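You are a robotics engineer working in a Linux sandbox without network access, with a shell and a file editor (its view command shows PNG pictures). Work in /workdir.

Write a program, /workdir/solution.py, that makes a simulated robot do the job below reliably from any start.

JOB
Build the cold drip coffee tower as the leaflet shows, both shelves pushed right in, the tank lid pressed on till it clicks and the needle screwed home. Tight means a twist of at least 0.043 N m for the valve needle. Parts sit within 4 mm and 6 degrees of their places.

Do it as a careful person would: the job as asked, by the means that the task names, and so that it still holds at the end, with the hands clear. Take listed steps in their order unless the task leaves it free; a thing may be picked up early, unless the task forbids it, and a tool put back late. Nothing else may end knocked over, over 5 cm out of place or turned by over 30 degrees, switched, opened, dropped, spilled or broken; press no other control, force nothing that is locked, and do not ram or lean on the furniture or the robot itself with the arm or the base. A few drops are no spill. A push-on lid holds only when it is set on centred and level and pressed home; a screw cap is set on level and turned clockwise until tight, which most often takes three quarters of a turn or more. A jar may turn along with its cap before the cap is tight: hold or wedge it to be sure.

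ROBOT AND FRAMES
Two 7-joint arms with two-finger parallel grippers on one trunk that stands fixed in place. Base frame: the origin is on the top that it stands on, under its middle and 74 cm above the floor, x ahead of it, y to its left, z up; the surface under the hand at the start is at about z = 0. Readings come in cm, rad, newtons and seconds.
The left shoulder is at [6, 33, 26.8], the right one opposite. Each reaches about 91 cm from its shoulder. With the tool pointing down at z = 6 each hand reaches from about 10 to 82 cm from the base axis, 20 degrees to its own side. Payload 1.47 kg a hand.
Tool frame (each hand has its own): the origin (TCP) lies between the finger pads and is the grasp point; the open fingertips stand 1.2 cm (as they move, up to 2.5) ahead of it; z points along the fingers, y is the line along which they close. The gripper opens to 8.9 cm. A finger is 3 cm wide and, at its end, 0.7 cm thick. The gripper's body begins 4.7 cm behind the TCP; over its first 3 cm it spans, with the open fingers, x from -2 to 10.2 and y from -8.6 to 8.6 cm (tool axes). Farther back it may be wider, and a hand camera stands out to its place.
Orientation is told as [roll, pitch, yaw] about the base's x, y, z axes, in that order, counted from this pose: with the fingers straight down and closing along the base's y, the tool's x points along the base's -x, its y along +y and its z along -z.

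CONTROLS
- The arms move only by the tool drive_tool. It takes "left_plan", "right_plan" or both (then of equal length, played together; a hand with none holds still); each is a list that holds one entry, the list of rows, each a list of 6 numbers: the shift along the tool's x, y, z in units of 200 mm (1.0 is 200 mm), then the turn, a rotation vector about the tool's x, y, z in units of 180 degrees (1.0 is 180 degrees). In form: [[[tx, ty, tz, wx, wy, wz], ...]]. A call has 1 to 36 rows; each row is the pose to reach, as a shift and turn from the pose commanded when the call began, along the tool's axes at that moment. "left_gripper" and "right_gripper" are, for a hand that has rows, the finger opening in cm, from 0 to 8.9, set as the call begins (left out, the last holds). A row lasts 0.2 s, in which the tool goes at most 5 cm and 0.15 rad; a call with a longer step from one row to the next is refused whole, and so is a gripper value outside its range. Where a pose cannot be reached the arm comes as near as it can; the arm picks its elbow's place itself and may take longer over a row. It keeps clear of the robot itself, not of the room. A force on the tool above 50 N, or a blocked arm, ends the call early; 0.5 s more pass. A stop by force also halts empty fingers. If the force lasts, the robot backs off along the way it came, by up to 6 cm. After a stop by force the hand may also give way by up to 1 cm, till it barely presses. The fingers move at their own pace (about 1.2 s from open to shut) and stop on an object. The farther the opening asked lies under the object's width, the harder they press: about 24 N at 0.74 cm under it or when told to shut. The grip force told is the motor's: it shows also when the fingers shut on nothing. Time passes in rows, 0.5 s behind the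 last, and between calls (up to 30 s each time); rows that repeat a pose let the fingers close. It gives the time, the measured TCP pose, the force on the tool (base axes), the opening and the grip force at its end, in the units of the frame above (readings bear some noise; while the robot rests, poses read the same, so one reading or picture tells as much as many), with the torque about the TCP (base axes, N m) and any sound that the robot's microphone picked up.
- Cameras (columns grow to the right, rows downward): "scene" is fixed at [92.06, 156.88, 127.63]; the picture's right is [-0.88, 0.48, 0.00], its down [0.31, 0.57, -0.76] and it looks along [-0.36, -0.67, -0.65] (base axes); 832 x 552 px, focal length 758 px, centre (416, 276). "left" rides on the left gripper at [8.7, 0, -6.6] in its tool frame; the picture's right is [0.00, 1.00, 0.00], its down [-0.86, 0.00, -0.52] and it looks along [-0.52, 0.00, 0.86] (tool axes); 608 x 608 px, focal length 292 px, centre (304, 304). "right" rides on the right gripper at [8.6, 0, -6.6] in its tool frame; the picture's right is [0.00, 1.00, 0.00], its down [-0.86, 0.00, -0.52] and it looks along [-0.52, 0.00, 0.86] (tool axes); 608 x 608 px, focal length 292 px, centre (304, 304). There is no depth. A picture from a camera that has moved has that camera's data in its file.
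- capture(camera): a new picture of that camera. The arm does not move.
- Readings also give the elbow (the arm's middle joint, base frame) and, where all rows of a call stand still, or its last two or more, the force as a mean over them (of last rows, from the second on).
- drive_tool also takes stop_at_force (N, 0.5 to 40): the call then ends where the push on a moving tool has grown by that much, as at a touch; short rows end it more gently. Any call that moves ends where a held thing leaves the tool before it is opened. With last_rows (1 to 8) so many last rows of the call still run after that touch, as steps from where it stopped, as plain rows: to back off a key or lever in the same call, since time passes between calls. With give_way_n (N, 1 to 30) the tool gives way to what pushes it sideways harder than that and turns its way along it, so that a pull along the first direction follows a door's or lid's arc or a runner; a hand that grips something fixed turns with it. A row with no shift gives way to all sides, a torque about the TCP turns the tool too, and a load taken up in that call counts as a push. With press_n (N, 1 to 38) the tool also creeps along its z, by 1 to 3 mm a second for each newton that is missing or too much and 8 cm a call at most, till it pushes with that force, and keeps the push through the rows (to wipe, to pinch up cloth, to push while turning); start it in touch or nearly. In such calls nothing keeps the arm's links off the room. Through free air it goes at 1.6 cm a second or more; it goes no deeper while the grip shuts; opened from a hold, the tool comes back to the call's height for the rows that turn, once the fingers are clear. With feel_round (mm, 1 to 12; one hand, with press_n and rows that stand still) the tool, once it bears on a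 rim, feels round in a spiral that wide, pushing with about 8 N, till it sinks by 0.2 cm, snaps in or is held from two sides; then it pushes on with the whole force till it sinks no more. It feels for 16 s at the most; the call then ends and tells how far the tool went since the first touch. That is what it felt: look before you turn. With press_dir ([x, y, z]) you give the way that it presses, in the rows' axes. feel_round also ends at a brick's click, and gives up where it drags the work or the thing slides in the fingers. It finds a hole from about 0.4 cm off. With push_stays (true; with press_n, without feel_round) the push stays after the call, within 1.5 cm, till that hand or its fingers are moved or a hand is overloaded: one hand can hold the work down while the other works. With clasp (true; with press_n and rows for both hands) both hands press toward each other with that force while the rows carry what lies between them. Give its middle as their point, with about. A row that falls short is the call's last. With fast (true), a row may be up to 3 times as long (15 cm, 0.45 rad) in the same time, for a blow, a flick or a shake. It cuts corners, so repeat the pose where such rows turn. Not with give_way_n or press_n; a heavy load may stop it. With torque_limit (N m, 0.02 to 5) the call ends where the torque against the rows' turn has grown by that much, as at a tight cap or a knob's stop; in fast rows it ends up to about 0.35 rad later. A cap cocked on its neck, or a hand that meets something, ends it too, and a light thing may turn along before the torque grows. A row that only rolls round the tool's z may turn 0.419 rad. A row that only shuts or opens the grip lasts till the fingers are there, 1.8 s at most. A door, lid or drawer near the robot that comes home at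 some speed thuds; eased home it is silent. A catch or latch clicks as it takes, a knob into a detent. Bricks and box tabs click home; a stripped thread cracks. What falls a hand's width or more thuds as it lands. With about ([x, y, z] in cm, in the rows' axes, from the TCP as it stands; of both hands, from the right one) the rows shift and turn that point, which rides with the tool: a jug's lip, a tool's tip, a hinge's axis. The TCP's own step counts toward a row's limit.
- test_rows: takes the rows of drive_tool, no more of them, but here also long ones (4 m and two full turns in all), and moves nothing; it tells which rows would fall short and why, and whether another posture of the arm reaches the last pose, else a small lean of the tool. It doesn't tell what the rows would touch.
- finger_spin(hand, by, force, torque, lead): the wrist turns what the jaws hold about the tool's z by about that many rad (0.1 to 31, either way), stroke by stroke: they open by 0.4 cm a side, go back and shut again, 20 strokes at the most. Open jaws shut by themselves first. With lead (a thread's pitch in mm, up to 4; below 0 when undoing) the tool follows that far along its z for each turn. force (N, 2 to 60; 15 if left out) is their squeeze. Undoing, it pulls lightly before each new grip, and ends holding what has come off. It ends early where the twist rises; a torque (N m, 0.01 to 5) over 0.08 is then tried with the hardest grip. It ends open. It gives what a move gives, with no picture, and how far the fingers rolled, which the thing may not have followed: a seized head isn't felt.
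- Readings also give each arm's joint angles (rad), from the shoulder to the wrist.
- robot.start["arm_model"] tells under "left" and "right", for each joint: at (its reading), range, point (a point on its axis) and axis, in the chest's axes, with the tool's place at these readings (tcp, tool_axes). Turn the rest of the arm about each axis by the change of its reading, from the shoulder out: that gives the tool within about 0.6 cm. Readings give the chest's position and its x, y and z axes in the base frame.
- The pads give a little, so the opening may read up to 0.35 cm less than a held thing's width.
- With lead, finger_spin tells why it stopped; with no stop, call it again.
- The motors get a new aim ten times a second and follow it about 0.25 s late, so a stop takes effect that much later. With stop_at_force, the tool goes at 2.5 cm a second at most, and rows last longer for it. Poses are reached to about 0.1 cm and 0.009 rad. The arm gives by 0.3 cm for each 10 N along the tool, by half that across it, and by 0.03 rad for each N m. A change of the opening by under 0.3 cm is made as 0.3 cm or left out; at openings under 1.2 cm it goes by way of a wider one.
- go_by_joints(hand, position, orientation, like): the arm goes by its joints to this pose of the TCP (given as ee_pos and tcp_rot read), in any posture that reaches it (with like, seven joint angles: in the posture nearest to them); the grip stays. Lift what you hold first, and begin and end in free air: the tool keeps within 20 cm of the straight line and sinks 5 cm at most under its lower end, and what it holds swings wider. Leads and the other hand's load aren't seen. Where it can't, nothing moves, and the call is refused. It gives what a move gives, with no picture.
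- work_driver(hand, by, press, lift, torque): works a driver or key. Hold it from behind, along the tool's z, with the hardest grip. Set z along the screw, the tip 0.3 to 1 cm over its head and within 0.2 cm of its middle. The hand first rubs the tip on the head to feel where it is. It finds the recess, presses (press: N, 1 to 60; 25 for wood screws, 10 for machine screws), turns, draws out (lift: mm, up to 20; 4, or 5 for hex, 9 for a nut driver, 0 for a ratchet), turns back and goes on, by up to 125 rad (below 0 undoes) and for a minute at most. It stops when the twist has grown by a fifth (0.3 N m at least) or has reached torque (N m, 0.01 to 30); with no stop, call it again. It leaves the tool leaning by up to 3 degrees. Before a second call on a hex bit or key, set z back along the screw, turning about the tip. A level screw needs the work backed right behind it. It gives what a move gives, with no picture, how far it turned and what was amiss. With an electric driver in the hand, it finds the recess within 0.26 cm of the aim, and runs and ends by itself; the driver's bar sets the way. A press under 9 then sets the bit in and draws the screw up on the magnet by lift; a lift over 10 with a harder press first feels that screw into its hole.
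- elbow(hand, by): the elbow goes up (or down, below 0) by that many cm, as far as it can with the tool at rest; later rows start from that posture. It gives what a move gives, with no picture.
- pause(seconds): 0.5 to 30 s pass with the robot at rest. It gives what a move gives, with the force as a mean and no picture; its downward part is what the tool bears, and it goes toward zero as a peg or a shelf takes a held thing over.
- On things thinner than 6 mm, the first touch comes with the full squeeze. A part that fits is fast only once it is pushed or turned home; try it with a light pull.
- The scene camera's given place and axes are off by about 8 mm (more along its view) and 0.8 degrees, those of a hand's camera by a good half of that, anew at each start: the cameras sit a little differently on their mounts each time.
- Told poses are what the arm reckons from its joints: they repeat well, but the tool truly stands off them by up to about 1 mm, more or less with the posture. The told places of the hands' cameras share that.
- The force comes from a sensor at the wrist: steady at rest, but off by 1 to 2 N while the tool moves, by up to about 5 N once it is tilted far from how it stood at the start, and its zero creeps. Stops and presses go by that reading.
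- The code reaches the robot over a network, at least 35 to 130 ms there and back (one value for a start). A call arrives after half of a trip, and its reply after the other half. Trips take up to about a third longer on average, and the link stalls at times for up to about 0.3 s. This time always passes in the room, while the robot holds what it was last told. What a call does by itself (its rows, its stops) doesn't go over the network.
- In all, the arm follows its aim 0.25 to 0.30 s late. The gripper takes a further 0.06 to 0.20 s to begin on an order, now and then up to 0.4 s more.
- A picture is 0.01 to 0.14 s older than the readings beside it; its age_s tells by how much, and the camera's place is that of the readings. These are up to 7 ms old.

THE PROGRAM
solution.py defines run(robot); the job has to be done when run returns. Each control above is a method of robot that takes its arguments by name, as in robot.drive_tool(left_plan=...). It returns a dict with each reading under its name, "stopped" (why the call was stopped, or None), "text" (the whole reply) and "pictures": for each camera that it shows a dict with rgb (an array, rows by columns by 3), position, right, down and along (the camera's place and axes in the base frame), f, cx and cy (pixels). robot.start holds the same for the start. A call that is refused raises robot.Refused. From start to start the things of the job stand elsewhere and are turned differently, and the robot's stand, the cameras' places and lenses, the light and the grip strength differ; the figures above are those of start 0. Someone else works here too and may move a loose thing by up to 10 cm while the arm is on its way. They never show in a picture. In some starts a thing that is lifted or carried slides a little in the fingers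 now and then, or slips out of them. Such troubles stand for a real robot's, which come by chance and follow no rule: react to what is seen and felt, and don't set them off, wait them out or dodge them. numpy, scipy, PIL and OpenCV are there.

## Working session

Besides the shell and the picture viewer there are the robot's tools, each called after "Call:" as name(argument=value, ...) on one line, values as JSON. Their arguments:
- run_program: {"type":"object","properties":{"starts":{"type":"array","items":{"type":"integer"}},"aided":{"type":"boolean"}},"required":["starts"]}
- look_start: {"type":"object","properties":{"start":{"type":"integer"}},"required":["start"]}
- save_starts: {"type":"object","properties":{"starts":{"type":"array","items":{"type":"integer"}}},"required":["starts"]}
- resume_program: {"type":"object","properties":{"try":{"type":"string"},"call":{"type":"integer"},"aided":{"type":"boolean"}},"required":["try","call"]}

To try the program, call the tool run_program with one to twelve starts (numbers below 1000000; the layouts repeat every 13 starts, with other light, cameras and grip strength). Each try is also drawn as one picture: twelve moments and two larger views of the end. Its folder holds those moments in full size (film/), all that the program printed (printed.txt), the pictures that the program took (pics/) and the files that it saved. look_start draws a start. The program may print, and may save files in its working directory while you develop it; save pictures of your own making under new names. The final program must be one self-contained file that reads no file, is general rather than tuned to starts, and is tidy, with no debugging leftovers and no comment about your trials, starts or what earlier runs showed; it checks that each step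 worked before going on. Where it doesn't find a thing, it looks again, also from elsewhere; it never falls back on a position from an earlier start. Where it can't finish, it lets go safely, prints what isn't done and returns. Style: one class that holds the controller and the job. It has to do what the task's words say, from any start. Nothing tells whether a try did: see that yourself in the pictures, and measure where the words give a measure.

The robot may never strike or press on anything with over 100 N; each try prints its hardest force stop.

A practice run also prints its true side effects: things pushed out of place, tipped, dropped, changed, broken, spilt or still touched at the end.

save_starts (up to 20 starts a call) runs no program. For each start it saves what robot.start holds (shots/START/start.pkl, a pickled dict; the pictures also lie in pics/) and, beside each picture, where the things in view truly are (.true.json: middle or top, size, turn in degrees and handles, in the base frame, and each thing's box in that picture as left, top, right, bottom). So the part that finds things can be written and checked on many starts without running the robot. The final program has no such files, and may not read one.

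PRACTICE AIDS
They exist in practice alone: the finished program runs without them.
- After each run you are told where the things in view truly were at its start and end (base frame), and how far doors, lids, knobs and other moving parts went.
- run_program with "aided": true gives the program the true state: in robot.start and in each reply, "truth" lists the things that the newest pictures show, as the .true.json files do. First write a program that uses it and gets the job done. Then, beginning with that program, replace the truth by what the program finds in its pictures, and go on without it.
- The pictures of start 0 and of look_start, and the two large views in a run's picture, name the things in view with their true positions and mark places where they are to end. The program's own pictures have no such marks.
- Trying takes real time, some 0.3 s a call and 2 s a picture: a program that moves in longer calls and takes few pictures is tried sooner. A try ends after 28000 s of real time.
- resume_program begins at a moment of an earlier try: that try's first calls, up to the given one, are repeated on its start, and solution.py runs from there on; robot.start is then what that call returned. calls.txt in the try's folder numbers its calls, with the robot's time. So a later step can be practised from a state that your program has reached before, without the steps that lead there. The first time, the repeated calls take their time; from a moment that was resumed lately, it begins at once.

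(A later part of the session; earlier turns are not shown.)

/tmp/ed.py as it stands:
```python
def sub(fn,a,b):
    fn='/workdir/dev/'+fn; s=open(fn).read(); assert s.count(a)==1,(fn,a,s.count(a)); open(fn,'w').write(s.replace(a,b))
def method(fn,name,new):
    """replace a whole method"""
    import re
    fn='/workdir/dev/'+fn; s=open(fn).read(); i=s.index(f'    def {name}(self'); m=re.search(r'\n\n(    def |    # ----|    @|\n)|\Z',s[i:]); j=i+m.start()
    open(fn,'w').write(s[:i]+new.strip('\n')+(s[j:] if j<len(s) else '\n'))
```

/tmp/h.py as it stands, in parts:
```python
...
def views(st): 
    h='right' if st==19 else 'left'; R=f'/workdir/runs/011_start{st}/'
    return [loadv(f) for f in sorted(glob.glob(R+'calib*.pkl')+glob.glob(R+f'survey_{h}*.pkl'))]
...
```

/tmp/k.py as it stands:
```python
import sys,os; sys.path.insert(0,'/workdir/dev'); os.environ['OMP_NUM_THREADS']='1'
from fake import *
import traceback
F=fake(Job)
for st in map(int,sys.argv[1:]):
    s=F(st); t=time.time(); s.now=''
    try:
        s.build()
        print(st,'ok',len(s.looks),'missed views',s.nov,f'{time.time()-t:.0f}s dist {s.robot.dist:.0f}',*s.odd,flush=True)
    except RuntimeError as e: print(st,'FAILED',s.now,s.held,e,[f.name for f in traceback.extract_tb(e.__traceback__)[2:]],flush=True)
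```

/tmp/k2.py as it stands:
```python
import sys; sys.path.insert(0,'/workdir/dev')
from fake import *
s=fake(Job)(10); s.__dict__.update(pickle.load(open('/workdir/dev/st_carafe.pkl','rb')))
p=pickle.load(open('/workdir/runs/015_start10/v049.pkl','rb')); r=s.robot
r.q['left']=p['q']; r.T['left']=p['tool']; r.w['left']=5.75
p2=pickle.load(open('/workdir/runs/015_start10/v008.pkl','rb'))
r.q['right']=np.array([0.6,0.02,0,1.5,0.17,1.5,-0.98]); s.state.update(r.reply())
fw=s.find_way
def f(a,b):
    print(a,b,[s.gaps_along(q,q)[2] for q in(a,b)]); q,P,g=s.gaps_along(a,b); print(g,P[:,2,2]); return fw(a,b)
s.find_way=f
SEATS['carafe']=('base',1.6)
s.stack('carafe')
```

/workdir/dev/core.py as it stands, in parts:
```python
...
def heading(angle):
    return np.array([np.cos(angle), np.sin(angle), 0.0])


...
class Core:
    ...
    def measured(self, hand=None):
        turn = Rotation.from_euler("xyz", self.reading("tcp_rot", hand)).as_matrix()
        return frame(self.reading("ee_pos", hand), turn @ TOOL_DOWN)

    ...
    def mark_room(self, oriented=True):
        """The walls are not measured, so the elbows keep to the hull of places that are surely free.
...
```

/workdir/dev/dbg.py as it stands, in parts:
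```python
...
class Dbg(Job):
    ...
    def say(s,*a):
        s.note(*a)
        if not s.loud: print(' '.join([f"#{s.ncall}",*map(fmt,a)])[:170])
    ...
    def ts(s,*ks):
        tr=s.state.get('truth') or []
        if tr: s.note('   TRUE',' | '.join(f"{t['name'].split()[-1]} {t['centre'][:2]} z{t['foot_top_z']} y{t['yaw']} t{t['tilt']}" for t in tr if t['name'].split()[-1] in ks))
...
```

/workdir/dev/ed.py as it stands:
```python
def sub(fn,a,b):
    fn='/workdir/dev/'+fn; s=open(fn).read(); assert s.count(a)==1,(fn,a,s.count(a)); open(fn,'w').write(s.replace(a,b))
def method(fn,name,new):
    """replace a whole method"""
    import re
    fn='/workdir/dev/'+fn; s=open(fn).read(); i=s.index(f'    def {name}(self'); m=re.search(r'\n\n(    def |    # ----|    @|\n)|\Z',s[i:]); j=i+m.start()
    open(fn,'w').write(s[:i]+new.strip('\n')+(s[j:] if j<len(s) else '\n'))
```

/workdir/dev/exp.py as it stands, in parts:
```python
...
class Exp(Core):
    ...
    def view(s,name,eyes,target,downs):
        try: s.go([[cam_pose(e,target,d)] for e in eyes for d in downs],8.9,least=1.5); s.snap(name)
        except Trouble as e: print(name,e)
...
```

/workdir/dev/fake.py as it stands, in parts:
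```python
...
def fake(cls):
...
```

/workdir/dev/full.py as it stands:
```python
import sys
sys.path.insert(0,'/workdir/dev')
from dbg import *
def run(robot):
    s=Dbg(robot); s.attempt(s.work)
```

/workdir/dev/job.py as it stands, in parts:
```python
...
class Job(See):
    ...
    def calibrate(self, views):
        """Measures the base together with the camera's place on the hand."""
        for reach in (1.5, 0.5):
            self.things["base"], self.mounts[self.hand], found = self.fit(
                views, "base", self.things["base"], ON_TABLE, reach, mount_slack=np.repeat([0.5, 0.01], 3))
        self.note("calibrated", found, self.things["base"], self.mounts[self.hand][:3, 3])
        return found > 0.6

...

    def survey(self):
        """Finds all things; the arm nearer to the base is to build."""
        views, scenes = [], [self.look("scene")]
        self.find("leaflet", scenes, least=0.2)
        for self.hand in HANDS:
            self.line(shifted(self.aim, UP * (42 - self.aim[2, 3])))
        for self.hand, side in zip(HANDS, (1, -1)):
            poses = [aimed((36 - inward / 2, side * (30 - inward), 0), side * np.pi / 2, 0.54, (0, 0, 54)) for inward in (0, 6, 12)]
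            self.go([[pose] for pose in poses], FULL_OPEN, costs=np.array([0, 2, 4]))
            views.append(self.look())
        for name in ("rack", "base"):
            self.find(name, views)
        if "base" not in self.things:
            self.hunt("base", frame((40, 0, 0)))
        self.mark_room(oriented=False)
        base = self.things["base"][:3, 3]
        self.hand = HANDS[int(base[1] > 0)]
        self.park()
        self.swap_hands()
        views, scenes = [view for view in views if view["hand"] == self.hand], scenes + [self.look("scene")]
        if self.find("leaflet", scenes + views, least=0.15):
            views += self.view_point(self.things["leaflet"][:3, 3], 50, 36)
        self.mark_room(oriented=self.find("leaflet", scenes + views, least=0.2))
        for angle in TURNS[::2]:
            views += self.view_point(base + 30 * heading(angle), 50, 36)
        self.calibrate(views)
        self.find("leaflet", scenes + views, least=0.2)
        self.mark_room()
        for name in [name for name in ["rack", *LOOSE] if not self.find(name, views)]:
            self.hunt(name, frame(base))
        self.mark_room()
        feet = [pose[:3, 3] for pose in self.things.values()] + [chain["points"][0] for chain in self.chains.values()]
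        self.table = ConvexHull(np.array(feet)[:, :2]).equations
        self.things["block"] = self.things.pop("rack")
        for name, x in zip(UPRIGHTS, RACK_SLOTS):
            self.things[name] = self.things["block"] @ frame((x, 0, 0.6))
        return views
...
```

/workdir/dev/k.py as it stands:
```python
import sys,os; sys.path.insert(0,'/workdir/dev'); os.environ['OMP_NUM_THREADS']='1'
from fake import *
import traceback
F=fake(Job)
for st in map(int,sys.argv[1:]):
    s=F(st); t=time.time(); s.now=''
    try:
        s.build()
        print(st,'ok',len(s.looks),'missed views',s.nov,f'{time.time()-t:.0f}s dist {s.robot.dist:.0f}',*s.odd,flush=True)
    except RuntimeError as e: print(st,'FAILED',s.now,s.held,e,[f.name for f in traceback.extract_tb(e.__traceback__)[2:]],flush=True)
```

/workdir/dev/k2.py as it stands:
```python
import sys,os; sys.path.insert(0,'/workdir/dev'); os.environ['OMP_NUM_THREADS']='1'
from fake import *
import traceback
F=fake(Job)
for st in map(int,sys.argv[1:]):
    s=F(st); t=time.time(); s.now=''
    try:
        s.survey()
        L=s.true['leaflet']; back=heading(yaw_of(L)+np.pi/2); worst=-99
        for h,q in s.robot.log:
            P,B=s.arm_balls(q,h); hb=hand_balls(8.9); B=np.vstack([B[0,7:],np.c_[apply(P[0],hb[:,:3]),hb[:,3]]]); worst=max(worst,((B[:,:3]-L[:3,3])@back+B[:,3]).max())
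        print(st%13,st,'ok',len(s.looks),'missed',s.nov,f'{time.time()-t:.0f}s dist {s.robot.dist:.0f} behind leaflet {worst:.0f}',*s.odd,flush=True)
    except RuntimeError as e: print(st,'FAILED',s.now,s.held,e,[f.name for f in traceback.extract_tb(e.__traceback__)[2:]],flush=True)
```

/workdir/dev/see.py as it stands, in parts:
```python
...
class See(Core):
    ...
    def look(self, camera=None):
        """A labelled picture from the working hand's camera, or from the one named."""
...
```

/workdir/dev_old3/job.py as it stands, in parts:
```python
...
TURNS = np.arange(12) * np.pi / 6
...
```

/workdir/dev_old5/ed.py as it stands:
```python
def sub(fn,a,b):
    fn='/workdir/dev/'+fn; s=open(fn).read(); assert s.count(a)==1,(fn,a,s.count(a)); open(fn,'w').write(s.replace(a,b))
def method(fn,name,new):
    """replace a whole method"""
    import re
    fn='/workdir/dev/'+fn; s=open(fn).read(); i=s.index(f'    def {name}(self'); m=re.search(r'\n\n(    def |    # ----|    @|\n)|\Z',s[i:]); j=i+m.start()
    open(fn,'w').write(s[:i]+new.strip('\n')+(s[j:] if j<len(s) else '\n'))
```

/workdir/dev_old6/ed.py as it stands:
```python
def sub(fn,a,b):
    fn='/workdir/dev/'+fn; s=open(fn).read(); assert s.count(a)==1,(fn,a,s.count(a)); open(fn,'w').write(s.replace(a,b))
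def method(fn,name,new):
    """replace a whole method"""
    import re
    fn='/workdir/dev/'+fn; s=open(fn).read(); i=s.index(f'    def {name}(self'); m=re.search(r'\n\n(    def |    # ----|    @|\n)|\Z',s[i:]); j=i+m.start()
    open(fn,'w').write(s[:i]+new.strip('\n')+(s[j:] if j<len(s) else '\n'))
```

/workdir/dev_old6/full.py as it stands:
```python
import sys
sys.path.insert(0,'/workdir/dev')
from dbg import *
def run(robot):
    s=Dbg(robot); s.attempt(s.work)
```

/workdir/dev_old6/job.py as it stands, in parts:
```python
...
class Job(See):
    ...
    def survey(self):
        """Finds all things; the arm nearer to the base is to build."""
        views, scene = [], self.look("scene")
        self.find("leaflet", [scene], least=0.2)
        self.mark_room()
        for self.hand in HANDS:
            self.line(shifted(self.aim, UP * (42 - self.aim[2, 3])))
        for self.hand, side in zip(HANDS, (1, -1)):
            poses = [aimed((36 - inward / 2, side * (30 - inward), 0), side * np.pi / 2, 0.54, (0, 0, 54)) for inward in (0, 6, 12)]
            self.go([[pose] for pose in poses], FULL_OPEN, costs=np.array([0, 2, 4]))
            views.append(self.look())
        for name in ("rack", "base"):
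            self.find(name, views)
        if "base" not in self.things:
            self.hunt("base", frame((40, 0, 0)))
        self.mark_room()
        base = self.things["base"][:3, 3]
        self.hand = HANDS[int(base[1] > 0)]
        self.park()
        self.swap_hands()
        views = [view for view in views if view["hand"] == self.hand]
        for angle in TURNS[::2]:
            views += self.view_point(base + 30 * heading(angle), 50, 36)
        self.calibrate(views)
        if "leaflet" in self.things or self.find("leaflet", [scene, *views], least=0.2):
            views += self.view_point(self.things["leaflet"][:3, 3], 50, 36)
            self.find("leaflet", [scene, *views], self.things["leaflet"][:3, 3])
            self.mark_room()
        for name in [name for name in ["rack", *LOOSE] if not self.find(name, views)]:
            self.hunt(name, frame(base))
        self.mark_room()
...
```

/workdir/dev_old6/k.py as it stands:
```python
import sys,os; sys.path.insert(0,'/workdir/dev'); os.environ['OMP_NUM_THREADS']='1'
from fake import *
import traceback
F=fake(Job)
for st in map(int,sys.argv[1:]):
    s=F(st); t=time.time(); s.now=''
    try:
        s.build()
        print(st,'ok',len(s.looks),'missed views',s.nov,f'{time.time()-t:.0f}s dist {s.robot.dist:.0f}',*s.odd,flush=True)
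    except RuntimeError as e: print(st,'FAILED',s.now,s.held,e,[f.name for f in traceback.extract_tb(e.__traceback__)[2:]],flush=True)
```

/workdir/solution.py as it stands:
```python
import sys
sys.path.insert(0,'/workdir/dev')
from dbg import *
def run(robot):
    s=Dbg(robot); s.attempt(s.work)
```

```bash
cd /workdir; cat > /tmp/k3.py <<'EOF'
import sys,os; sys.path.insert(0,'/workdir/dev'); os.environ['OMP_NUM_THREADS']='1'
from fake import *
class J(Job):
    def view_point(s,p,*a):
        v=Job.view_point(s,p,*a); print('  ',p.round(),len(v),s.measured()[:3,3].round() if v else ''); return v
F=fake(J)
for st in map(int,sys.argv[1:]):
    s=F(st); s.now=''; print(st); s.survey()
EOF
python3 /tmp/k3.py 0 107 9 6
```

```text
0
   [ 6. 65. 14.] 0 
   [50. 26.  0.] 1 [41. 21. 40.]
   [35. 52.  0.] 1 [34. 50. 42.]
   [ 5. 52.  0.] 1 [ 7. 53. 42.]
   [-10.  26.   0.] 1 [-5. 17. 40.]
   [ 5. -0.  0.] 1 [ 7. -1. 42.]
   [35. -0.  0.] 1 [36.  2. 42.]
107
   [ 6. 64. 14.] 0 
   [54. 25.  0.] 1 [45. 19. 40.]
   [39. 51.  0.] 1 [39. 48. 42.]
   [ 9. 51.  0.] 1 [18. 56. 40.]
   [-6. 25.  0.] 1 [ 3.  9. 37.]
   [ 9. -1.  0.] 1 [11. -3. 42.]
   [39. -1.  0.] 1 [41. -1. 42.]
9
   [ 7. 66. 14.] 0 
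   [65. 32.  0.] 1 [50. 23. 37.]
   [50. 58.  0.] 1 [32. 58. 37.]
   [20. 58.  0.] 1 [22. 59. 42.]
   [ 5. 32.  0.] 1 [27. 44. 36.]
   [20.  6.  0.] 1 [22.  5. 42.]
   [50.  6.  0.] 1 [48.  7. 42.]
6
   [ 54. -41.  14.] 1 [ 45. -25.  51.]
   [ 52. -24.   0.] 1 [ 51. -22.  42.]
   [37.  2.  0.] 1 [35.  3. 42.]
   [7. 2. 0.] 1 [ 6.  0. 42.]
   [ -8. -24.   0.] 1 [ -3. -15.  40.]
   [  7. -50.   0.] 1 [ 10. -55.  41.]
   [ 37. -50.   0.] 1 [ 35. -49.  42.]
```

```bash
cd /workdir; cat > /tmp/e.py <<'EOF'
import sys; sys.path.insert(0,'/workdir/dev')
from ed import *
sub('job.py','''        if self.find("leaflet", scenes + views, least=0.15):
            views += self.view_point(self.things["leaflet"][:3, 3], 50, 36)
        self.mark_room(oriented=self.find("leaflet", scenes + views, least=0.2))
        for angle in TURNS[::2]:
            views += self.view_point(base + 30 * heading(angle), 50, 36)
        self.calibrate(views)
        self.find("leaflet", scenes + views, least=0.2)
        self.mark_room()
''','''        self.find("leaflet", scenes + views, least=0.12)
        views += self.view_leaflet(scenes + views, 68)
        for angle in TURNS[::2]:
            views += self.view_point(base + 30 * heading(angle), 50, 36)
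        self.calibrate(views)
        views += self.view_leaflet(scenes + views, 50)
        self.mark_room()
''')
sub('job.py','''    def survey(self):
''','''    def view_leaflet(self, views, distance):
        """Measures the leaflet, which stands with its back to the wall; gives the new views."""
        if "leaflet" not in self.things and not self.find("leaflet", views, least=0.12):
            return []
        new = self.view_point(self.things["leaflet"][:3, 3], distance, 36)
        if self.find("leaflet", views + new, least=0.2) and new:
            self.mark_room()
        return new

    def survey(self):
''')
EOF
python3 /tmp/e.py; python3 /tmp/k3.py 0 107 9 6 | grep -A1 "^[0-9]"; (python3 dev/k2.py 0 13 26 117 1 14 105 118 2 15 106 119 3 16 29 42 55 68 81 94 107 4 17 108 5 > /tmp/a.txt &  python3 dev/k2.py 18 109 6 19 32 45 7 20 111 8 21 112 9 22 113 10 23 114 11 24 115 12 25 116 1000 5004 > /tmp/b.txt; wait); cat /tmp/a.txt /tmp/b.txt | grep -v "missed 0"
cat > dev/sv.py <<'EOF'
import sys
sys.path.insert(0,'/workdir/dev')
from dbg import *
class S(Dbg):
    def find(s,name,*a,**k):
        r=Dbg.find(s,name,*a,**k)
        return r
    def make_room(s): s.ts('leaflet'); raise ValueError('enough')
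def run(robot):
    s=S(robot); s.survey(); s.say('DONE',s.things['leaflet'])
EOF
cp dev/sv.py solution.py
```

```text
0
   [ 6. 65. 14.] 1 [18. 44. 68.]
--
107
   [ 6. 64. 14.] 1 [18. 44. 68.]
--
9
   [ 7. 66. 14.] 1 [19. 46. 68.]
--
6
   [ 54. -41.  14.] 1 [ 34. -29.  68.]
```

Call:
run_program(starts=[81,94,107,6,105,0,115], aided=true)

```text
start 81: the program ran to its end; ended at 102 s after 68 calls; force stops 0; side effects: none; picture: runs/061_start81/film.png
truly, at the start (base frame, cm): slate base middle [24.1, 24.6, 1.3], turned 40.0 degrees; slotted upright middle [19.3, -3.9, 12.8], turned 69.0 degrees; slotted shelf middle [48.3, 13.9, 0.5], turned 8.0 degrees; slotted upright middle [21.3, 1.2, 12.8], turned 69.0 degrees; slotted shelf middle [35.2, -16.5, 0.5], turned 163.0 degrees; coffee carafe middle [30.4, 43.7, 3.6], turned -33.0 degrees; funnel ring middle [46.8, 40.3, 0.9], turned 170.0 degrees; rubber collar middle [40.2, 56.0, 0.9], turned -9.0 degrees; brew glass middle [53.5, 51.8, 3.1], turned -137.0 degrees; coffee basket middle [25.1, 54.3, 2.0], turned -32.0 degrees; shower plate middle [42.5, 23.9, 1.2], turned 1.0 degrees; drip nozzle middle [40.3, 64.4, 1.2], turned -174.0 degrees; water tank middle [27.5, 65.5, 3.6], turned -89.0 degrees; tank lid middle [54.9, 64.6, 0.8], turned -177.0 degrees; valve needle middle [20.4, 41.7, 0.8], turned 144.0 degrees; parts block middle [21.3, 1.2, 2.3], turned 69.0 degrees
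truly, at the end (base frame, cm): slate base middle [24.1, 24.6, 1.3], turned 40.0 degrees; slotted upright middle [19.3, -3.9, 12.8], turned 69.0 degrees; slotted shelf middle [48.3, 13.9, 0.5], turned 8.0 degrees; slotted upright middle [21.3, 1.2, 12.8], turned 69.0 degrees; slotted shelf middle [35.2, -16.5, 0.5], turned 163.0 degrees; coffee carafe middle [30.4, 43.7, 3.6], turned -33.0 degrees; funnel ring middle [46.8, 40.3, 0.9], turned 170.0 degrees; rubber collar middle [40.2, 56.0, 0.9], turned -9.0 degrees; brew glass middle [53.5, 51.8, 3.1], turned -137.0 degrees; coffee basket middle [25.1, 54.3, 2.0], turned -32.0 degrees; shower plate middle [42.5, 23.9, 1.2], turned 1.0 degrees; drip nozzle middle [40.3, 64.4, 1.2], turned -174.0 degrees; water tank middle [27.5, 65.5, 3.6], turned -89.0 degrees; tank lid middle [54.9, 64.6, 0.8], turned -177.0 degrees; valve needle middle [20.4, 41.7, 0.8], turned 144.0 degrees
#65 DONE [6.04 64.04 13.60 y82.7 t59.6]

start 94: the program ran to its end; ended at 76 s after 50 calls; force stops 0; side effects: none; picture: runs/061_start94/film.png
truly, at the start (base frame, cm): slate base middle [24.1, 24.6, 1.3], turned 40.0 degrees; slotted upright middle [19.3, -3.9, 12.8], turned 69.0 degrees; slotted shelf middle [48.3, 13.9, 0.5], turned 8.0 degrees; slotted upright middle [21.3, 1.2, 12.8], turned 69.0 degrees; slotted shelf middle [35.2, -16.5, 0.5], turned 163.0 degrees; coffee carafe middle [30.4, 43.7, 3.6], turned -33.0 degrees; funnel ring middle [46.8, 40.3, 0.9], turned 170.0 degrees; rubber collar middle [40.2, 56.0, 0.9], turned -9.0 degrees; brew glass middle [53.5, 51.8, 3.1], turned -137.0 degrees; coffee basket middle [25.1, 54.2, 2.0], turned -32.0 degrees; shower plate middle [42.5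, 23.9, 1.2], turned 1.0 degrees; drip nozzle middle [40.3, 64.4, 1.2], turned -174.0 degrees; water tank middle [27.5, 65.5, 3.6], turned -89.0 degrees; tank lid middle [54.9, 64.6, 0.8], turned -177.0 degrees; valve needle middle [20.4, 41.7, 0.8], turned 144.0 degrees; parts block middle [21.3, 1.2, 2.3], turned 69.0 degrees
truly, at the end (base frame, cm): slate base middle [24.1, 24.6, 1.3], turned 40.0 degrees; slotted upright middle [19.3, -3.9, 12.8], turned 69.0 degrees; slotted shelf middle [48.3, 13.9, 0.5], turned 8.0 degrees; slotted upright middle [21.3, 1.2, 12.8], turned 69.0 degrees; slotted shelf middle [35.2, -16.5, 0.5], turned 163.0 degrees; coffee carafe middle [30.4, 43.7, 3.6], turned -33.0 degrees; funnel ring middle [46.8, 40.3, 0.9], turned 170.0 degrees; rubber collar middle [40.2, 56.0, 0.9], turned -9.0 degrees; brew glass middle [53.5, 51.8, 3.1], turned -137.0 degrees; coffee basket middle [25.1, 54.2, 2.0], turned -32.0 degrees; shower plate middle [42.5, 23.9, 1.2], turned 1.0 degrees; drip nozzle middle [40.3, 64.4, 1.2], turned -174.0 degrees; water tank middle [27.5, 65.5, 3.6], turned -89.0 degrees; tank lid middle [54.9, 64.6, 0.8], turned -177.0 degrees; valve needle middle [20.4, 41.7, 0.8], turned 144.0 degrees
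#47 GO off by 5.96 from [-0.6  -0.03 -0.59  1.1   0.1   2.24 -2.61] plan [-1.69 -0.01  0.    1.03  0.11  2.3  -2.67] got [-0.82 -0.02 -0.83  1.04  0.09  2.3  -2.65] None
#50 DONE [5.88 64.03 13.60 y82.7 t59.6]

start 107: the program ran to its end; ended at 75 s after 48 calls; force stops 0; side effects: none; picture: runs/061_start107/film.png
truly, at the start (base frame, cm): slate base middle [24.1, 24.6, 1.3], turned 40.0 degrees; slotted upright middle [19.3, -3.9, 12.8], turned 69.0 degrees; slotted shelf middle [48.3, 13.9, 0.5], turned 8.0 degrees; slotted upright middle [21.3, 1.2, 12.8], turned 69.0 degrees; slotted shelf middle [35.2, -16.5, 0.5], turned 163.0 degrees; coffee carafe middle [30.4, 43.7, 3.6], turned -33.0 degrees; funnel ring middle [46.8, 40.3, 0.9], turned 170.0 degrees; rubber collar middle [40.2, 56.0, 0.9], turned -9.0 degrees; brew glass middle [53.5, 51.8, 3.1], turned -137.0 degrees; coffee basket middle [25.1, 54.3, 2.0], turned -32.0 degrees; shower plate middle [42.5, 23.9, 1.2], turned 1.0 degrees; drip nozzle middle [40.3, 64.4, 1.2], turned -174.0 degrees; water tank middle [27.5, 65.5, 3.6], turned -89.0 degrees; tank lid middle [54.9, 64.6, 0.8], turned -177.0 degrees; valve needle middle [20.4, 41.7, 0.8], turned 144.0 degrees; parts block middle [21.3, 1.2, 2.3], turned 69.0 degrees
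truly, at the end (base frame, cm): slate base middle [24.1, 24.6, 1.3], turned 40.0 degrees; slotted upright middle [19.3, -3.9, 12.8], turned 69.0 degrees; slotted shelf middle [48.3, 13.9, 0.5], turned 8.0 degrees; slotted upright middle [21.3, 1.2, 12.8], turned 69.0 degrees; slotted shelf middle [35.2, -16.5, 0.5], turned 163.0 degrees; coffee carafe middle [30.4, 43.7, 3.6], turned -33.0 degrees; funnel ring middle [46.8, 40.3, 0.9], turned 170.0 degrees; rubber collar middle [40.2, 56.0, 0.9], turned -9.0 degrees; brew glass middle [53.5, 51.8, 3.1], turned -137.0 degrees; coffee basket middle [25.1, 54.3, 2.0], turned -32.0 degrees; shower plate middle [42.5, 23.9, 1.2], turned 1.0 degrees; drip nozzle middle [40.3, 64.4, 1.2], turned -174.0 degrees; water tank middle [27.5, 65.5, 3.6], turned -89.0 degrees; tank lid middle [54.9, 64.6, 0.8], turned -177.0 degrees; valve needle middle [20.4, 41.7, 0.8], turned 144.0 degrees
#48 DONE [5.84 64.06 13.60 y82.8 t59.6]

start 6: the program ran to its end; ended at 69 s after 47 calls; force stops 0; side effects: none; picture: runs/061_start6/film.png
truly, at the start (base frame, cm): slate base middle [22.2, -23.7, 1.3], turned -84.0 degrees; slotted upright middle [28.3, 10.7, 12.8], turned -61.0 degrees; slotted shelf middle [4.4, -18.2, 0.5], turned -86.0 degrees; slotted upright middle [31.0, 5.9, 12.8], turned -61.0 degrees; coffee carafe middle [4.1, -58.2, 3.6], turned 19.0 degrees; funnel ring middle [38.8, -24.6, 0.9], turned 72.0 degrees; rubber collar middle [18.8, -39.2, 0.9], turned 96.0 degrees; brew glass middle [33.8, -58.9, 3.1], turned 10.0 degrees; coffee basket middle [37.0, -44.0, 2.0], turned 46.0 degrees; shower plate middle [0.0, -46.4, 1.2], turned -73.0 degrees; drip nozzle middle [16.5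, -48.1, 1.2], turned 74.0 degrees; water tank middle [21.5, -63.1, 3.6], turned 31.0 degrees; tank lid middle [18.7, -73.5, 0.8], turned 151.0 degrees; valve needle middle [16.1, 4.0, 0.8], turned -83.0 degrees; parts block middle [31.0, 5.9, 2.3], turned -61.0 degrees
truly, at the end (base frame, cm): slate base middle [22.2, -23.7, 1.3], turned -84.0 degrees; slotted upright middle [28.3, 10.7, 12.8], turned -61.0 degrees; slotted shelf middle [4.4, -18.2, 0.5], turned -86.0 degrees; slotted upright middle [31.0, 5.9, 12.8], turned -61.0 degrees; slotted shelf middle [11.3, 19.2, 0.5], turned -149.0 degrees; coffee carafe middle [4.1, -58.2, 3.6], turned 19.0 degrees; funnel ring middle [38.8, -24.6, 0.9], turned 72.0 degrees; rubber collar middle [18.8, -39.2, 0.9], turned 96.0 degrees; brew glass middle [33.8, -58.9, 3.1], turned 10.0 degrees; coffee basket middle [37.0, -44.0, 2.0], turned 46.0 degrees; shower plate middle [0.0, -46.4, 1.2], turned -73.0 degrees; drip nozzle middle [16.5, -48.1, 1.2], turned 74.0 degrees; water tank middle [21.5, -63.1, 3.6], turned 31.0 degrees; tank lid middle [18.7, -73.5, 0.8], turned 151.0 degrees; valve needle middle [16.1, 4.0, 0.8], turned -83.0 degrees
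#47 DONE [54.28 -40.50 13.60 y-94.6 t59.6]

start 105: the program ran to its end; ended at 104 s after 69 calls; force stops 0; side effects: none; picture: runs/061_start105/film.png
truly, at the start (base frame, cm): slate base middle [24.9, 31.5, 1.3], turned 25.0 degrees; slotted upright middle [21.5, -4.2, 12.8], turned 94.0 degrees; slotted shelf middle [37.5, 10.2, 0.5], turned 79.0 degrees; slotted upright middle [21.1, 1.3, 12.8], turned 94.0 degrees; slotted shelf middle [39.8, -12.3, 0.5], turned 145.0 degrees; coffee carafe middle [42.0, 47.2, 3.6], turned -91.0 degrees; funnel ring middle [54.2, 8.1, 0.9], turned -158.0 degrees; rubber collar middle [53.0, 56.1, 0.9], turned 90.0 degrees; brew glass middle [25.2, 47.5, 3.1], turned 45.0 degrees; coffee basket middle [50.2, 23.9, 2.0], turned -178.0 degrees; shower plate middle [50.5, 65.0, 1.2], turned -103.0 degrees; drip nozzle middle [47.2, 39.7, 1.2], turned -88.0 degrees; water tank middle [27.9, 69.9, 3.6], turned 172.0 degrees; tank lid middle [39.4, 64.2, 0.8], turned -151.0 degrees; valve needle middle [23.9, 17.3, 0.8], turned 4.0 degrees; parts block middle [21.1, 1.3, 2.3], turned 94.0 degrees
truly, at the end (base frame, cm): slate base middle [24.9, 31.5, 1.3], turned 25.0 degrees; slotted upright middle [21.5, -4.2, 12.8], turned 94.0 degrees; slotted shelf middle [37.5, 10.2, 0.5], turned 79.0 degrees; slotted upright middle [21.1, 1.3, 12.8], turned 94.0 degrees; slotted shelf middle [39.8, -12.3, 0.5], turned 145.0 degrees; coffee carafe middle [42.0, 47.2, 3.6], turned -91.0 degrees; funnel ring middle [54.2, 8.1, 0.9], turned -158.0 degrees; rubber collar middle [53.0, 56.1, 0.9], turned 90.0 degrees; brew glass middle [25.2, 47.5, 3.1], turned 45.0 degrees; coffee basket middle [50.2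, 23.9, 2.0], turned -178.0 degrees; shower plate middle [50.5, 65.0, 1.2], turned -103.0 degrees; drip nozzle middle [47.2, 39.7, 1.2], turned -88.0 degrees; water tank middle [27.9, 69.9, 3.6], turned 172.0 degrees; tank lid middle [39.4, 64.2, 0.8], turned -151.0 degrees; valve needle middle [23.9, 17.3, 0.8], turned 4.0 degrees
#69 DONE [11.15 65.99 13.60 y90.4 t59.6]

start 0: the program ran to its end; ended at 72 s after 50 calls; force stops 0; side effects: none; picture: runs/061_start0/film.png
truly, at the start (base frame, cm): slate base middle [20.0, 25.8, 1.3], turned -92.0 degrees; slotted upright middle [28.9, 1.5, 12.8], turned 91.0 degrees; slotted shelf middle [48.6, 20.1, 0.5], turned -153.0 degrees; slotted upright middle [28.8, 7.0, 12.8], turned 91.0 degrees; slotted shelf middle [40.3, -15.5, 0.5], turned 134.0 degrees; coffee carafe middle [35.1, 24.4, 3.6], turned 93.0 degrees; funnel ring middle [33.9, 42.3, 0.9], turned -41.0 degrees; rubber collar middle [56.6, 40.7, 0.9], turned 6.0 degrees; brew glass middle [26.8, 70.4, 3.1], turned -81.0 degrees; coffee basket middle [30.4, 55.8, 2.0], turned 59.0 degrees; shower plate middle [43.4, 39.7, 1.2], turned -79.0 degrees; drip nozzle middle [46.0, 47.5, 1.2], turned 154.0 degrees; water tank middle [46.4, 72.7, 3.6], turned 1.0 degrees; tank lid middle [49.7, 60.0, 0.8], turned -100.0 degrees; valve needle middle [11.7, 11.0, 0.8], turned -144.0 degrees; parts block middle [28.8, 7.0, 2.3], turned 91.0 degrees
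truly, at the end (base frame, cm): slate base middle [20.0, 25.8, 1.3], turned -92.0 degrees; slotted upright middle [28.9, 1.5, 12.8], turned 91.0 degrees; slotted shelf middle [48.6, 20.1, 0.5], turned -153.0 degrees; slotted upright middle [28.8, 7.0, 12.8], turned 91.0 degrees; slotted shelf middle [40.3, -15.5, 0.5], turned 134.0 degrees; coffee carafe middle [35.1, 24.4, 3.6], turned 93.0 degrees; funnel ring middle [33.9, 42.3, 0.9], turned -41.0 degrees; rubber collar middle [56.6, 40.7, 0.9], turned 6.0 degrees; brew glass middle [26.8, 70.4, 3.1], turned -81.0 degrees; coffee basket middle [30.4, 55.8, 2.0], turned 59.0 degrees; shower plate middle [43.4, 39.7, 1.2], turned -79.0 degrees; drip nozzle middle [46.0, 47.5, 1.2], turned 154.0 degrees; water tank middle [46.4, 72.7, 3.6], turned 1.0 degrees; tank lid middle [49.7, 60.0, 0.8], turned -100.0 degrees; valve needle middle [11.7, 11.0, 0.8], turned -144.0 degrees
#50 DONE [6.70 63.83 13.60 y96.4 t59.6]

start 115: the program ran to its end; ended at 67 s after 45 calls; force stops 0; side effects: none; picture: runs/061_start115/film.png
truly, at the start (base frame, cm): slate base middle [42.7, 25.9, 1.3], turned 28.0 degrees; slotted upright middle [21.1, 6.5, 12.8], turned 53.0 degrees; slotted shelf middle [46.0, 5.6, 0.5], turned 55.0 degrees; slotted upright middle [24.5, 10.9, 12.8], turned 53.0 degrees; slotted shelf middle [32.1, -6.4, 0.5], turned -58.0 degrees; coffee carafe middle [43.5, 54.7, 3.6], turned -103.0 degrees; funnel ring middle [55.9, 17.2, 0.9], turned 85.0 degrees; rubber collar middle [64.1, 29.1, 0.9], turned -46.0 degrees; brew glass middle [34.0, 40.6, 3.1], turned -136.0 degrees; coffee basket middle [47.4, 45.0, 2.0], turned 146.0 degrees; shower plate middle [55.4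, 36.5, 1.2], turned 31.0 degrees; drip nozzle middle [58.5, 47.4, 1.2], turned -81.0 degrees; water tank middle [69.7, 57.6, 3.6], turned -50.0 degrees; tank lid middle [75.6, 52.5, 0.8], turned 133.0 degrees; valve needle middle [28.0, 35.4, 0.8], turned 77.0 degrees; parts block middle [24.5, 10.9, 2.3], turned 53.0 degrees
truly, at the end (base frame, cm): slate base middle [42.7, 25.9, 1.3], turned 28.0 degrees; slotted upright middle [21.1, 6.5, 12.8], turned 53.0 degrees; slotted shelf middle [46.0, 5.6, 0.5], turned 55.0 degrees; slotted upright middle [24.5, 10.9, 12.8], turned 53.0 degrees; slotted shelf middle [32.1, -6.4, 0.5], turned -58.0 degrees; coffee carafe middle [43.5, 54.7, 3.6], turned -103.0 degrees; funnel ring middle [55.9, 17.2, 0.9], turned 85.0 degrees; rubber collar middle [64.1, 29.1, 0.9], turned -46.0 degrees; brew glass middle [34.0, 40.6, 3.1], turned -136.0 degrees; coffee basket middle [47.4, 45.0, 2.0], turned 146.0 degrees; shower plate middle [55.4, 36.5, 1.2], turned 31.0 degrees; drip nozzle middle [58.5, 47.4, 1.2], turned -81.0 degrees; water tank middle [69.7, 57.6, 3.6], turned -50.0 degrees; tank lid middle [75.6, 52.5, 0.8], turned 133.0 degrees; valve needle middle [28.0, 35.4, 0.8], turned 77.0 degrees
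#45 DONE [26.04 63.89 13.60 y55.0 t59.6]
```

```bash
cd /workdir; for s in 81 94 107 6 105 0 115; do echo == $s; grep -h "leaflet\|recogn\|hunted\|CALL" runs/061_start$s/log.txt | cut -c1-150; done
```

```text
== 81
#1 search leaflet 0.29 [-3.65 56.46 13.60 y-19.3 t59.6]
#18 search leaflet 0.26 [-1.91 56.20 13.60 y-16.9 t59.6]
#21 CALL go_by_joints it found no way there; nothing moved
#22 CALL go_by_joints it found no way there; nothing moved
#25 CALL go_by_joints it found no way there; nothing moved
#34 search leaflet 0.60 [5.30 64.02 13.60 y82.3 t59.6]
#65 search leaflet 0.47 [6.04 64.04 13.60 y82.7 t59.6]
== 94
#1 search leaflet 0.38 [8.33 64.56 13.60 y85.3 t59.6]
#17 search leaflet 0.14 [0.02 60.30 13.60 y28.9 t59.6]
#21 search leaflet 0.61 [5.95 64.04 13.60 y83.6 t59.6]
#50 search leaflet 0.51 [5.88 64.03 13.60 y82.7 t59.6]
== 107
#1 search leaflet 0.31 [-2.22 54.75 13.60 y-22.2 t59.6]
#16 search leaflet 0.28 [-2.05 54.34 13.60 y-22.9 t59.6]
#21 search leaflet 0.38 [8.66 63.56 13.60 y75.6 t59.6]
#48 search leaflet 0.38 [5.84 64.06 13.60 y82.8 t59.6]
== 6
#1 search leaflet 0.33 [47.37 -40.79 13.60 y-79.6 t59.6]
#15 search leaflet 0.34 [45.68 -45.90 13.60 y-67.6 t59.6]
#19 search leaflet 0.27 [47.91 -40.27 13.60 y-81.1 t59.6]
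#47 search leaflet 0.62 [54.28 -40.50 13.60 y-94.6 t59.6]
== 105
#1 search leaflet 0.35 [17.36 63.94 13.60 y75.8 t59.6]
#17 search leaflet 0.40 [14.12 62.51 13.60 y89.0 t59.6]
#22 search leaflet 0.39 [14.15 65.21 13.60 y89.0 t59.6]
#69 search leaflet 0.62 [11.15 65.99 13.60 y90.4 t59.6]
== 0
#1 search leaflet 0.67 [6.73 63.86 13.60 y96.4 t59.6]
#16 search leaflet 0.69 [6.72 63.86 13.60 y96.4 t59.6]
#20 search leaflet 0.57 [6.78 63.91 13.60 y96.3 t59.6]
#50 search leaflet 0.56 [6.70 63.83 13.60 y96.4 t59.6]
== 115
#1 search leaflet 0.29 [26.07 61.11 13.60 y54.6 t59.6]
#16 search leaflet 0.52 [23.63 63.55 13.60 y55.0 t59.6]
#20 search leaflet 0.31 [24.79 62.40 13.60 y54.9 t59.6]
#45 search leaflet 0.40 [26.04 63.89 13.60 y55.0 t59.6]
```

```bash
cd /workdir; cat > /tmp/e.py <<'EOF'
import sys; sys.path.insert(0,'/workdir/dev')
from ed import *
sub('job.py','''        views, scenes = [], [self.look("scene")]
        self.find("leaflet", scenes, least=0.2)
''','''        views, scene = [], self.look("scene")
        self.find("leaflet", [scene], least=0.12)
''')
sub('job.py','''        views, scenes = [view for view in views if view["hand"] == self.hand], scenes + [self.look("scene")]
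        self.find("leaflet", scenes + views, least=0.12)
        views += self.view_leaflet(scenes + views, 68)
''','''        views = [view for view in views if view["hand"] == self.hand]
        views += self.view_leaflet([scene, *views], 68)
''')
sub('job.py','''self.view_leaflet(scenes + views, 50)''','''self.view_leaflet([scene, *views], 50)''')
EOF
python3 /tmp/e.py; grep -n -B12 -A14 "no room" runs/059_start106/log.txt | cut -c1-200; grep -h "search needle\|refit needle\|hunted needle" runs/059_start107/log.txt | head; grep -n -B3 -A3 "GO off" runs/059_start107/log.txt | tail -8 | cut -c1-250
```

```text
105-#236 hold glass 0.69 [-0.07 -0.01  0.08] [ 0.11 -1.6  -0.  ]
106-#236 hold glass 0.67 [-0.08 -0.01  0.09] [ 0.12 -1.62 -0.  ]
107-#236 hold glass 0.26 [ 0.03 -0.02  1.42] [ 0.19 -2.87  0.  ]
108-#236    belief [36.70 20.18 28.64 y-58.1 t0.2]
109-#236 refit collar 0.91 [ 0.   -0.02  0.  ] [30.63 19.96 10.83 y-148.0 t0.0]
110-#243 lowered (0, 0) -0.04 [0.  0.1 0.7]
111-#247 refit glass 0.97 [-0.06  0.02  0.04] [30.57 19.98 11.08 y-58.1 t0.0]
112-#247    TRUE glass [30.6, 20.0] z[11.0, 17.1] y106.0 t0
113-#247 SAVED basket 372.60
114-#255 refit basket 0.67 [0.04 0.01 0.  ] [26.81 33.04 0.00 y0.0 t0.0]
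115-#258 refit basket 0.66 [-0.11 -0.05  0.  ] [26.70 32.99 0.00 y0.0 t0.0]
116-#259 grip basket 5.24 23.7 [0.13 0.02 0.01]
117:#261 basket: there is no room for the hand
118-#270 refit basket 0.68 [0.15 0.01 0.  ] [44.77 51.58 0.00 y0.0 t0.0]
119-#273 refit basket 0.54 [0.02 0.04 0.  ] [44.79 51.61 0.00 y0.0 t0.0]
120-#274 grip basket 5.24 23.9 [-0.02 -0.04  0.02]
121-#281    TRUE basket [36.6, 20.2] z[28.5, 32.6] y80.0 t0
122-#281 hold basket 0.46 [-0.01  0.    0.  ] [-0.09 -0.    0.  ]
123-#281 hold basket 0.55 [-0.17 -0.    0.09] [ 0.01 -1.56 -0.  ]
124-#281 hold basket 0.41 [-0.03 -0.    0.86] [-0.1  -0.72 -0.  ]
125-#281 hold basket 0.17 [-0.03 -0.01  1.55] [ 0.04 -3.61  0.  ]
126-#281    belief [36.53 20.22 28.56 y152.2 t0.2]
127-#281 refit glass 0.90 [-0. -0.  0.] [30.57 19.98 11.08 y-58.1 t0.0]
128-#288 lowered (0, 0) -0.09 [0.2 0.5 0.8]
129-#292 refit basket 0.90 [ 0.09 -0.01 -0.1 ] [30.66 19.97 14.07 y152.1 t0.0]
130-#292    TRUE basket [30.7, 20.0] z[14.1, 18.1] y80.0 t0
131-#292 SAVED plate 444.60
#40 search needle 0.58 [22.32 45.46 0.21 y62.8 t81.9]
#452 refit needle 0.58 [0.07 0.01 0.  ] [22.40 45.48 0.21 y62.5 t81.9]
#455 refit needle 0.53 [-0.08  0.04  0.  ] [22.31 45.52 0.21 y62.6 t81.9]
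#515 refit needle 0.53 [ 0.18 -0.1  -0.19] [39.02 29.12 24.89 y122.0 t0.0]
#528 refit needle 0.61 [-0.01 -0.01  0.02] [39.01 29.03 24.92 y122.0 t0.0]
#647 refit needle 0.49 [-0.02 -0.02 -0.05] [39.05 29.17 24.43 y122.0 t0.0]
--
234-#478    belief [38.96 28.95 34.51 y122.0 t0.2]
235-#478 refit lid 0.10 [-0.03  0.04  0.  ] [38.87 29.23 29.88 y-50.5 t0.0]
236-#489 refit lid 0.87 [-0.07  0.03  0.  ] [38.84 29.21 29.88 y-50.5 t0.0]
237:#499 GO off by 16.42 from [ 0.6  -0.48 -1.08  2.31 -2.18 -1.27 -1.82] plan [ 0.72 -0.47 -1.33  2.45 -1.94 -1.27 -2.27] got [ 1.02 -1.17 -1.24  2.33 -2.6  -0.75 -1.62] None
238-#511 lowered (0, 0) -0.38 [-0.3 -3.7 -1. ]
239-#515 refit needle 0.53 [ 0.18 -0.1  -0.19] [39.02 29.12 24.89 y122.0 t0.0]
240-#515    TRUE needle [39.0, 29.2] z[25.0, 33.5] y147.0 t0
```

```bash
cd /workdir; python3 dev/k.py 2 6; cp dev/full.py solution.py
```

```text
   grasp basket [0.   0.55 3.64] -0.25
2 ok 77 missed views 0 33s dist 96
   drag [ 22.2 -23.7] [ 28.2 -14.7] 29.0
   grasp base [-0.72  4.3   3.89] -0.3
   grasp collar [ 0.3  -0.52  3.3 ] -0.25
collar: it needs another grip
   set down collar right
upper shelf: it needs another grip
   set down upper shelf right
   grasp nozzle [0.06 0.11 3.79] -0.25
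6 ok 84 missed views 0 78s dist 118 lowersh- collar+ plate- uppersh+
```

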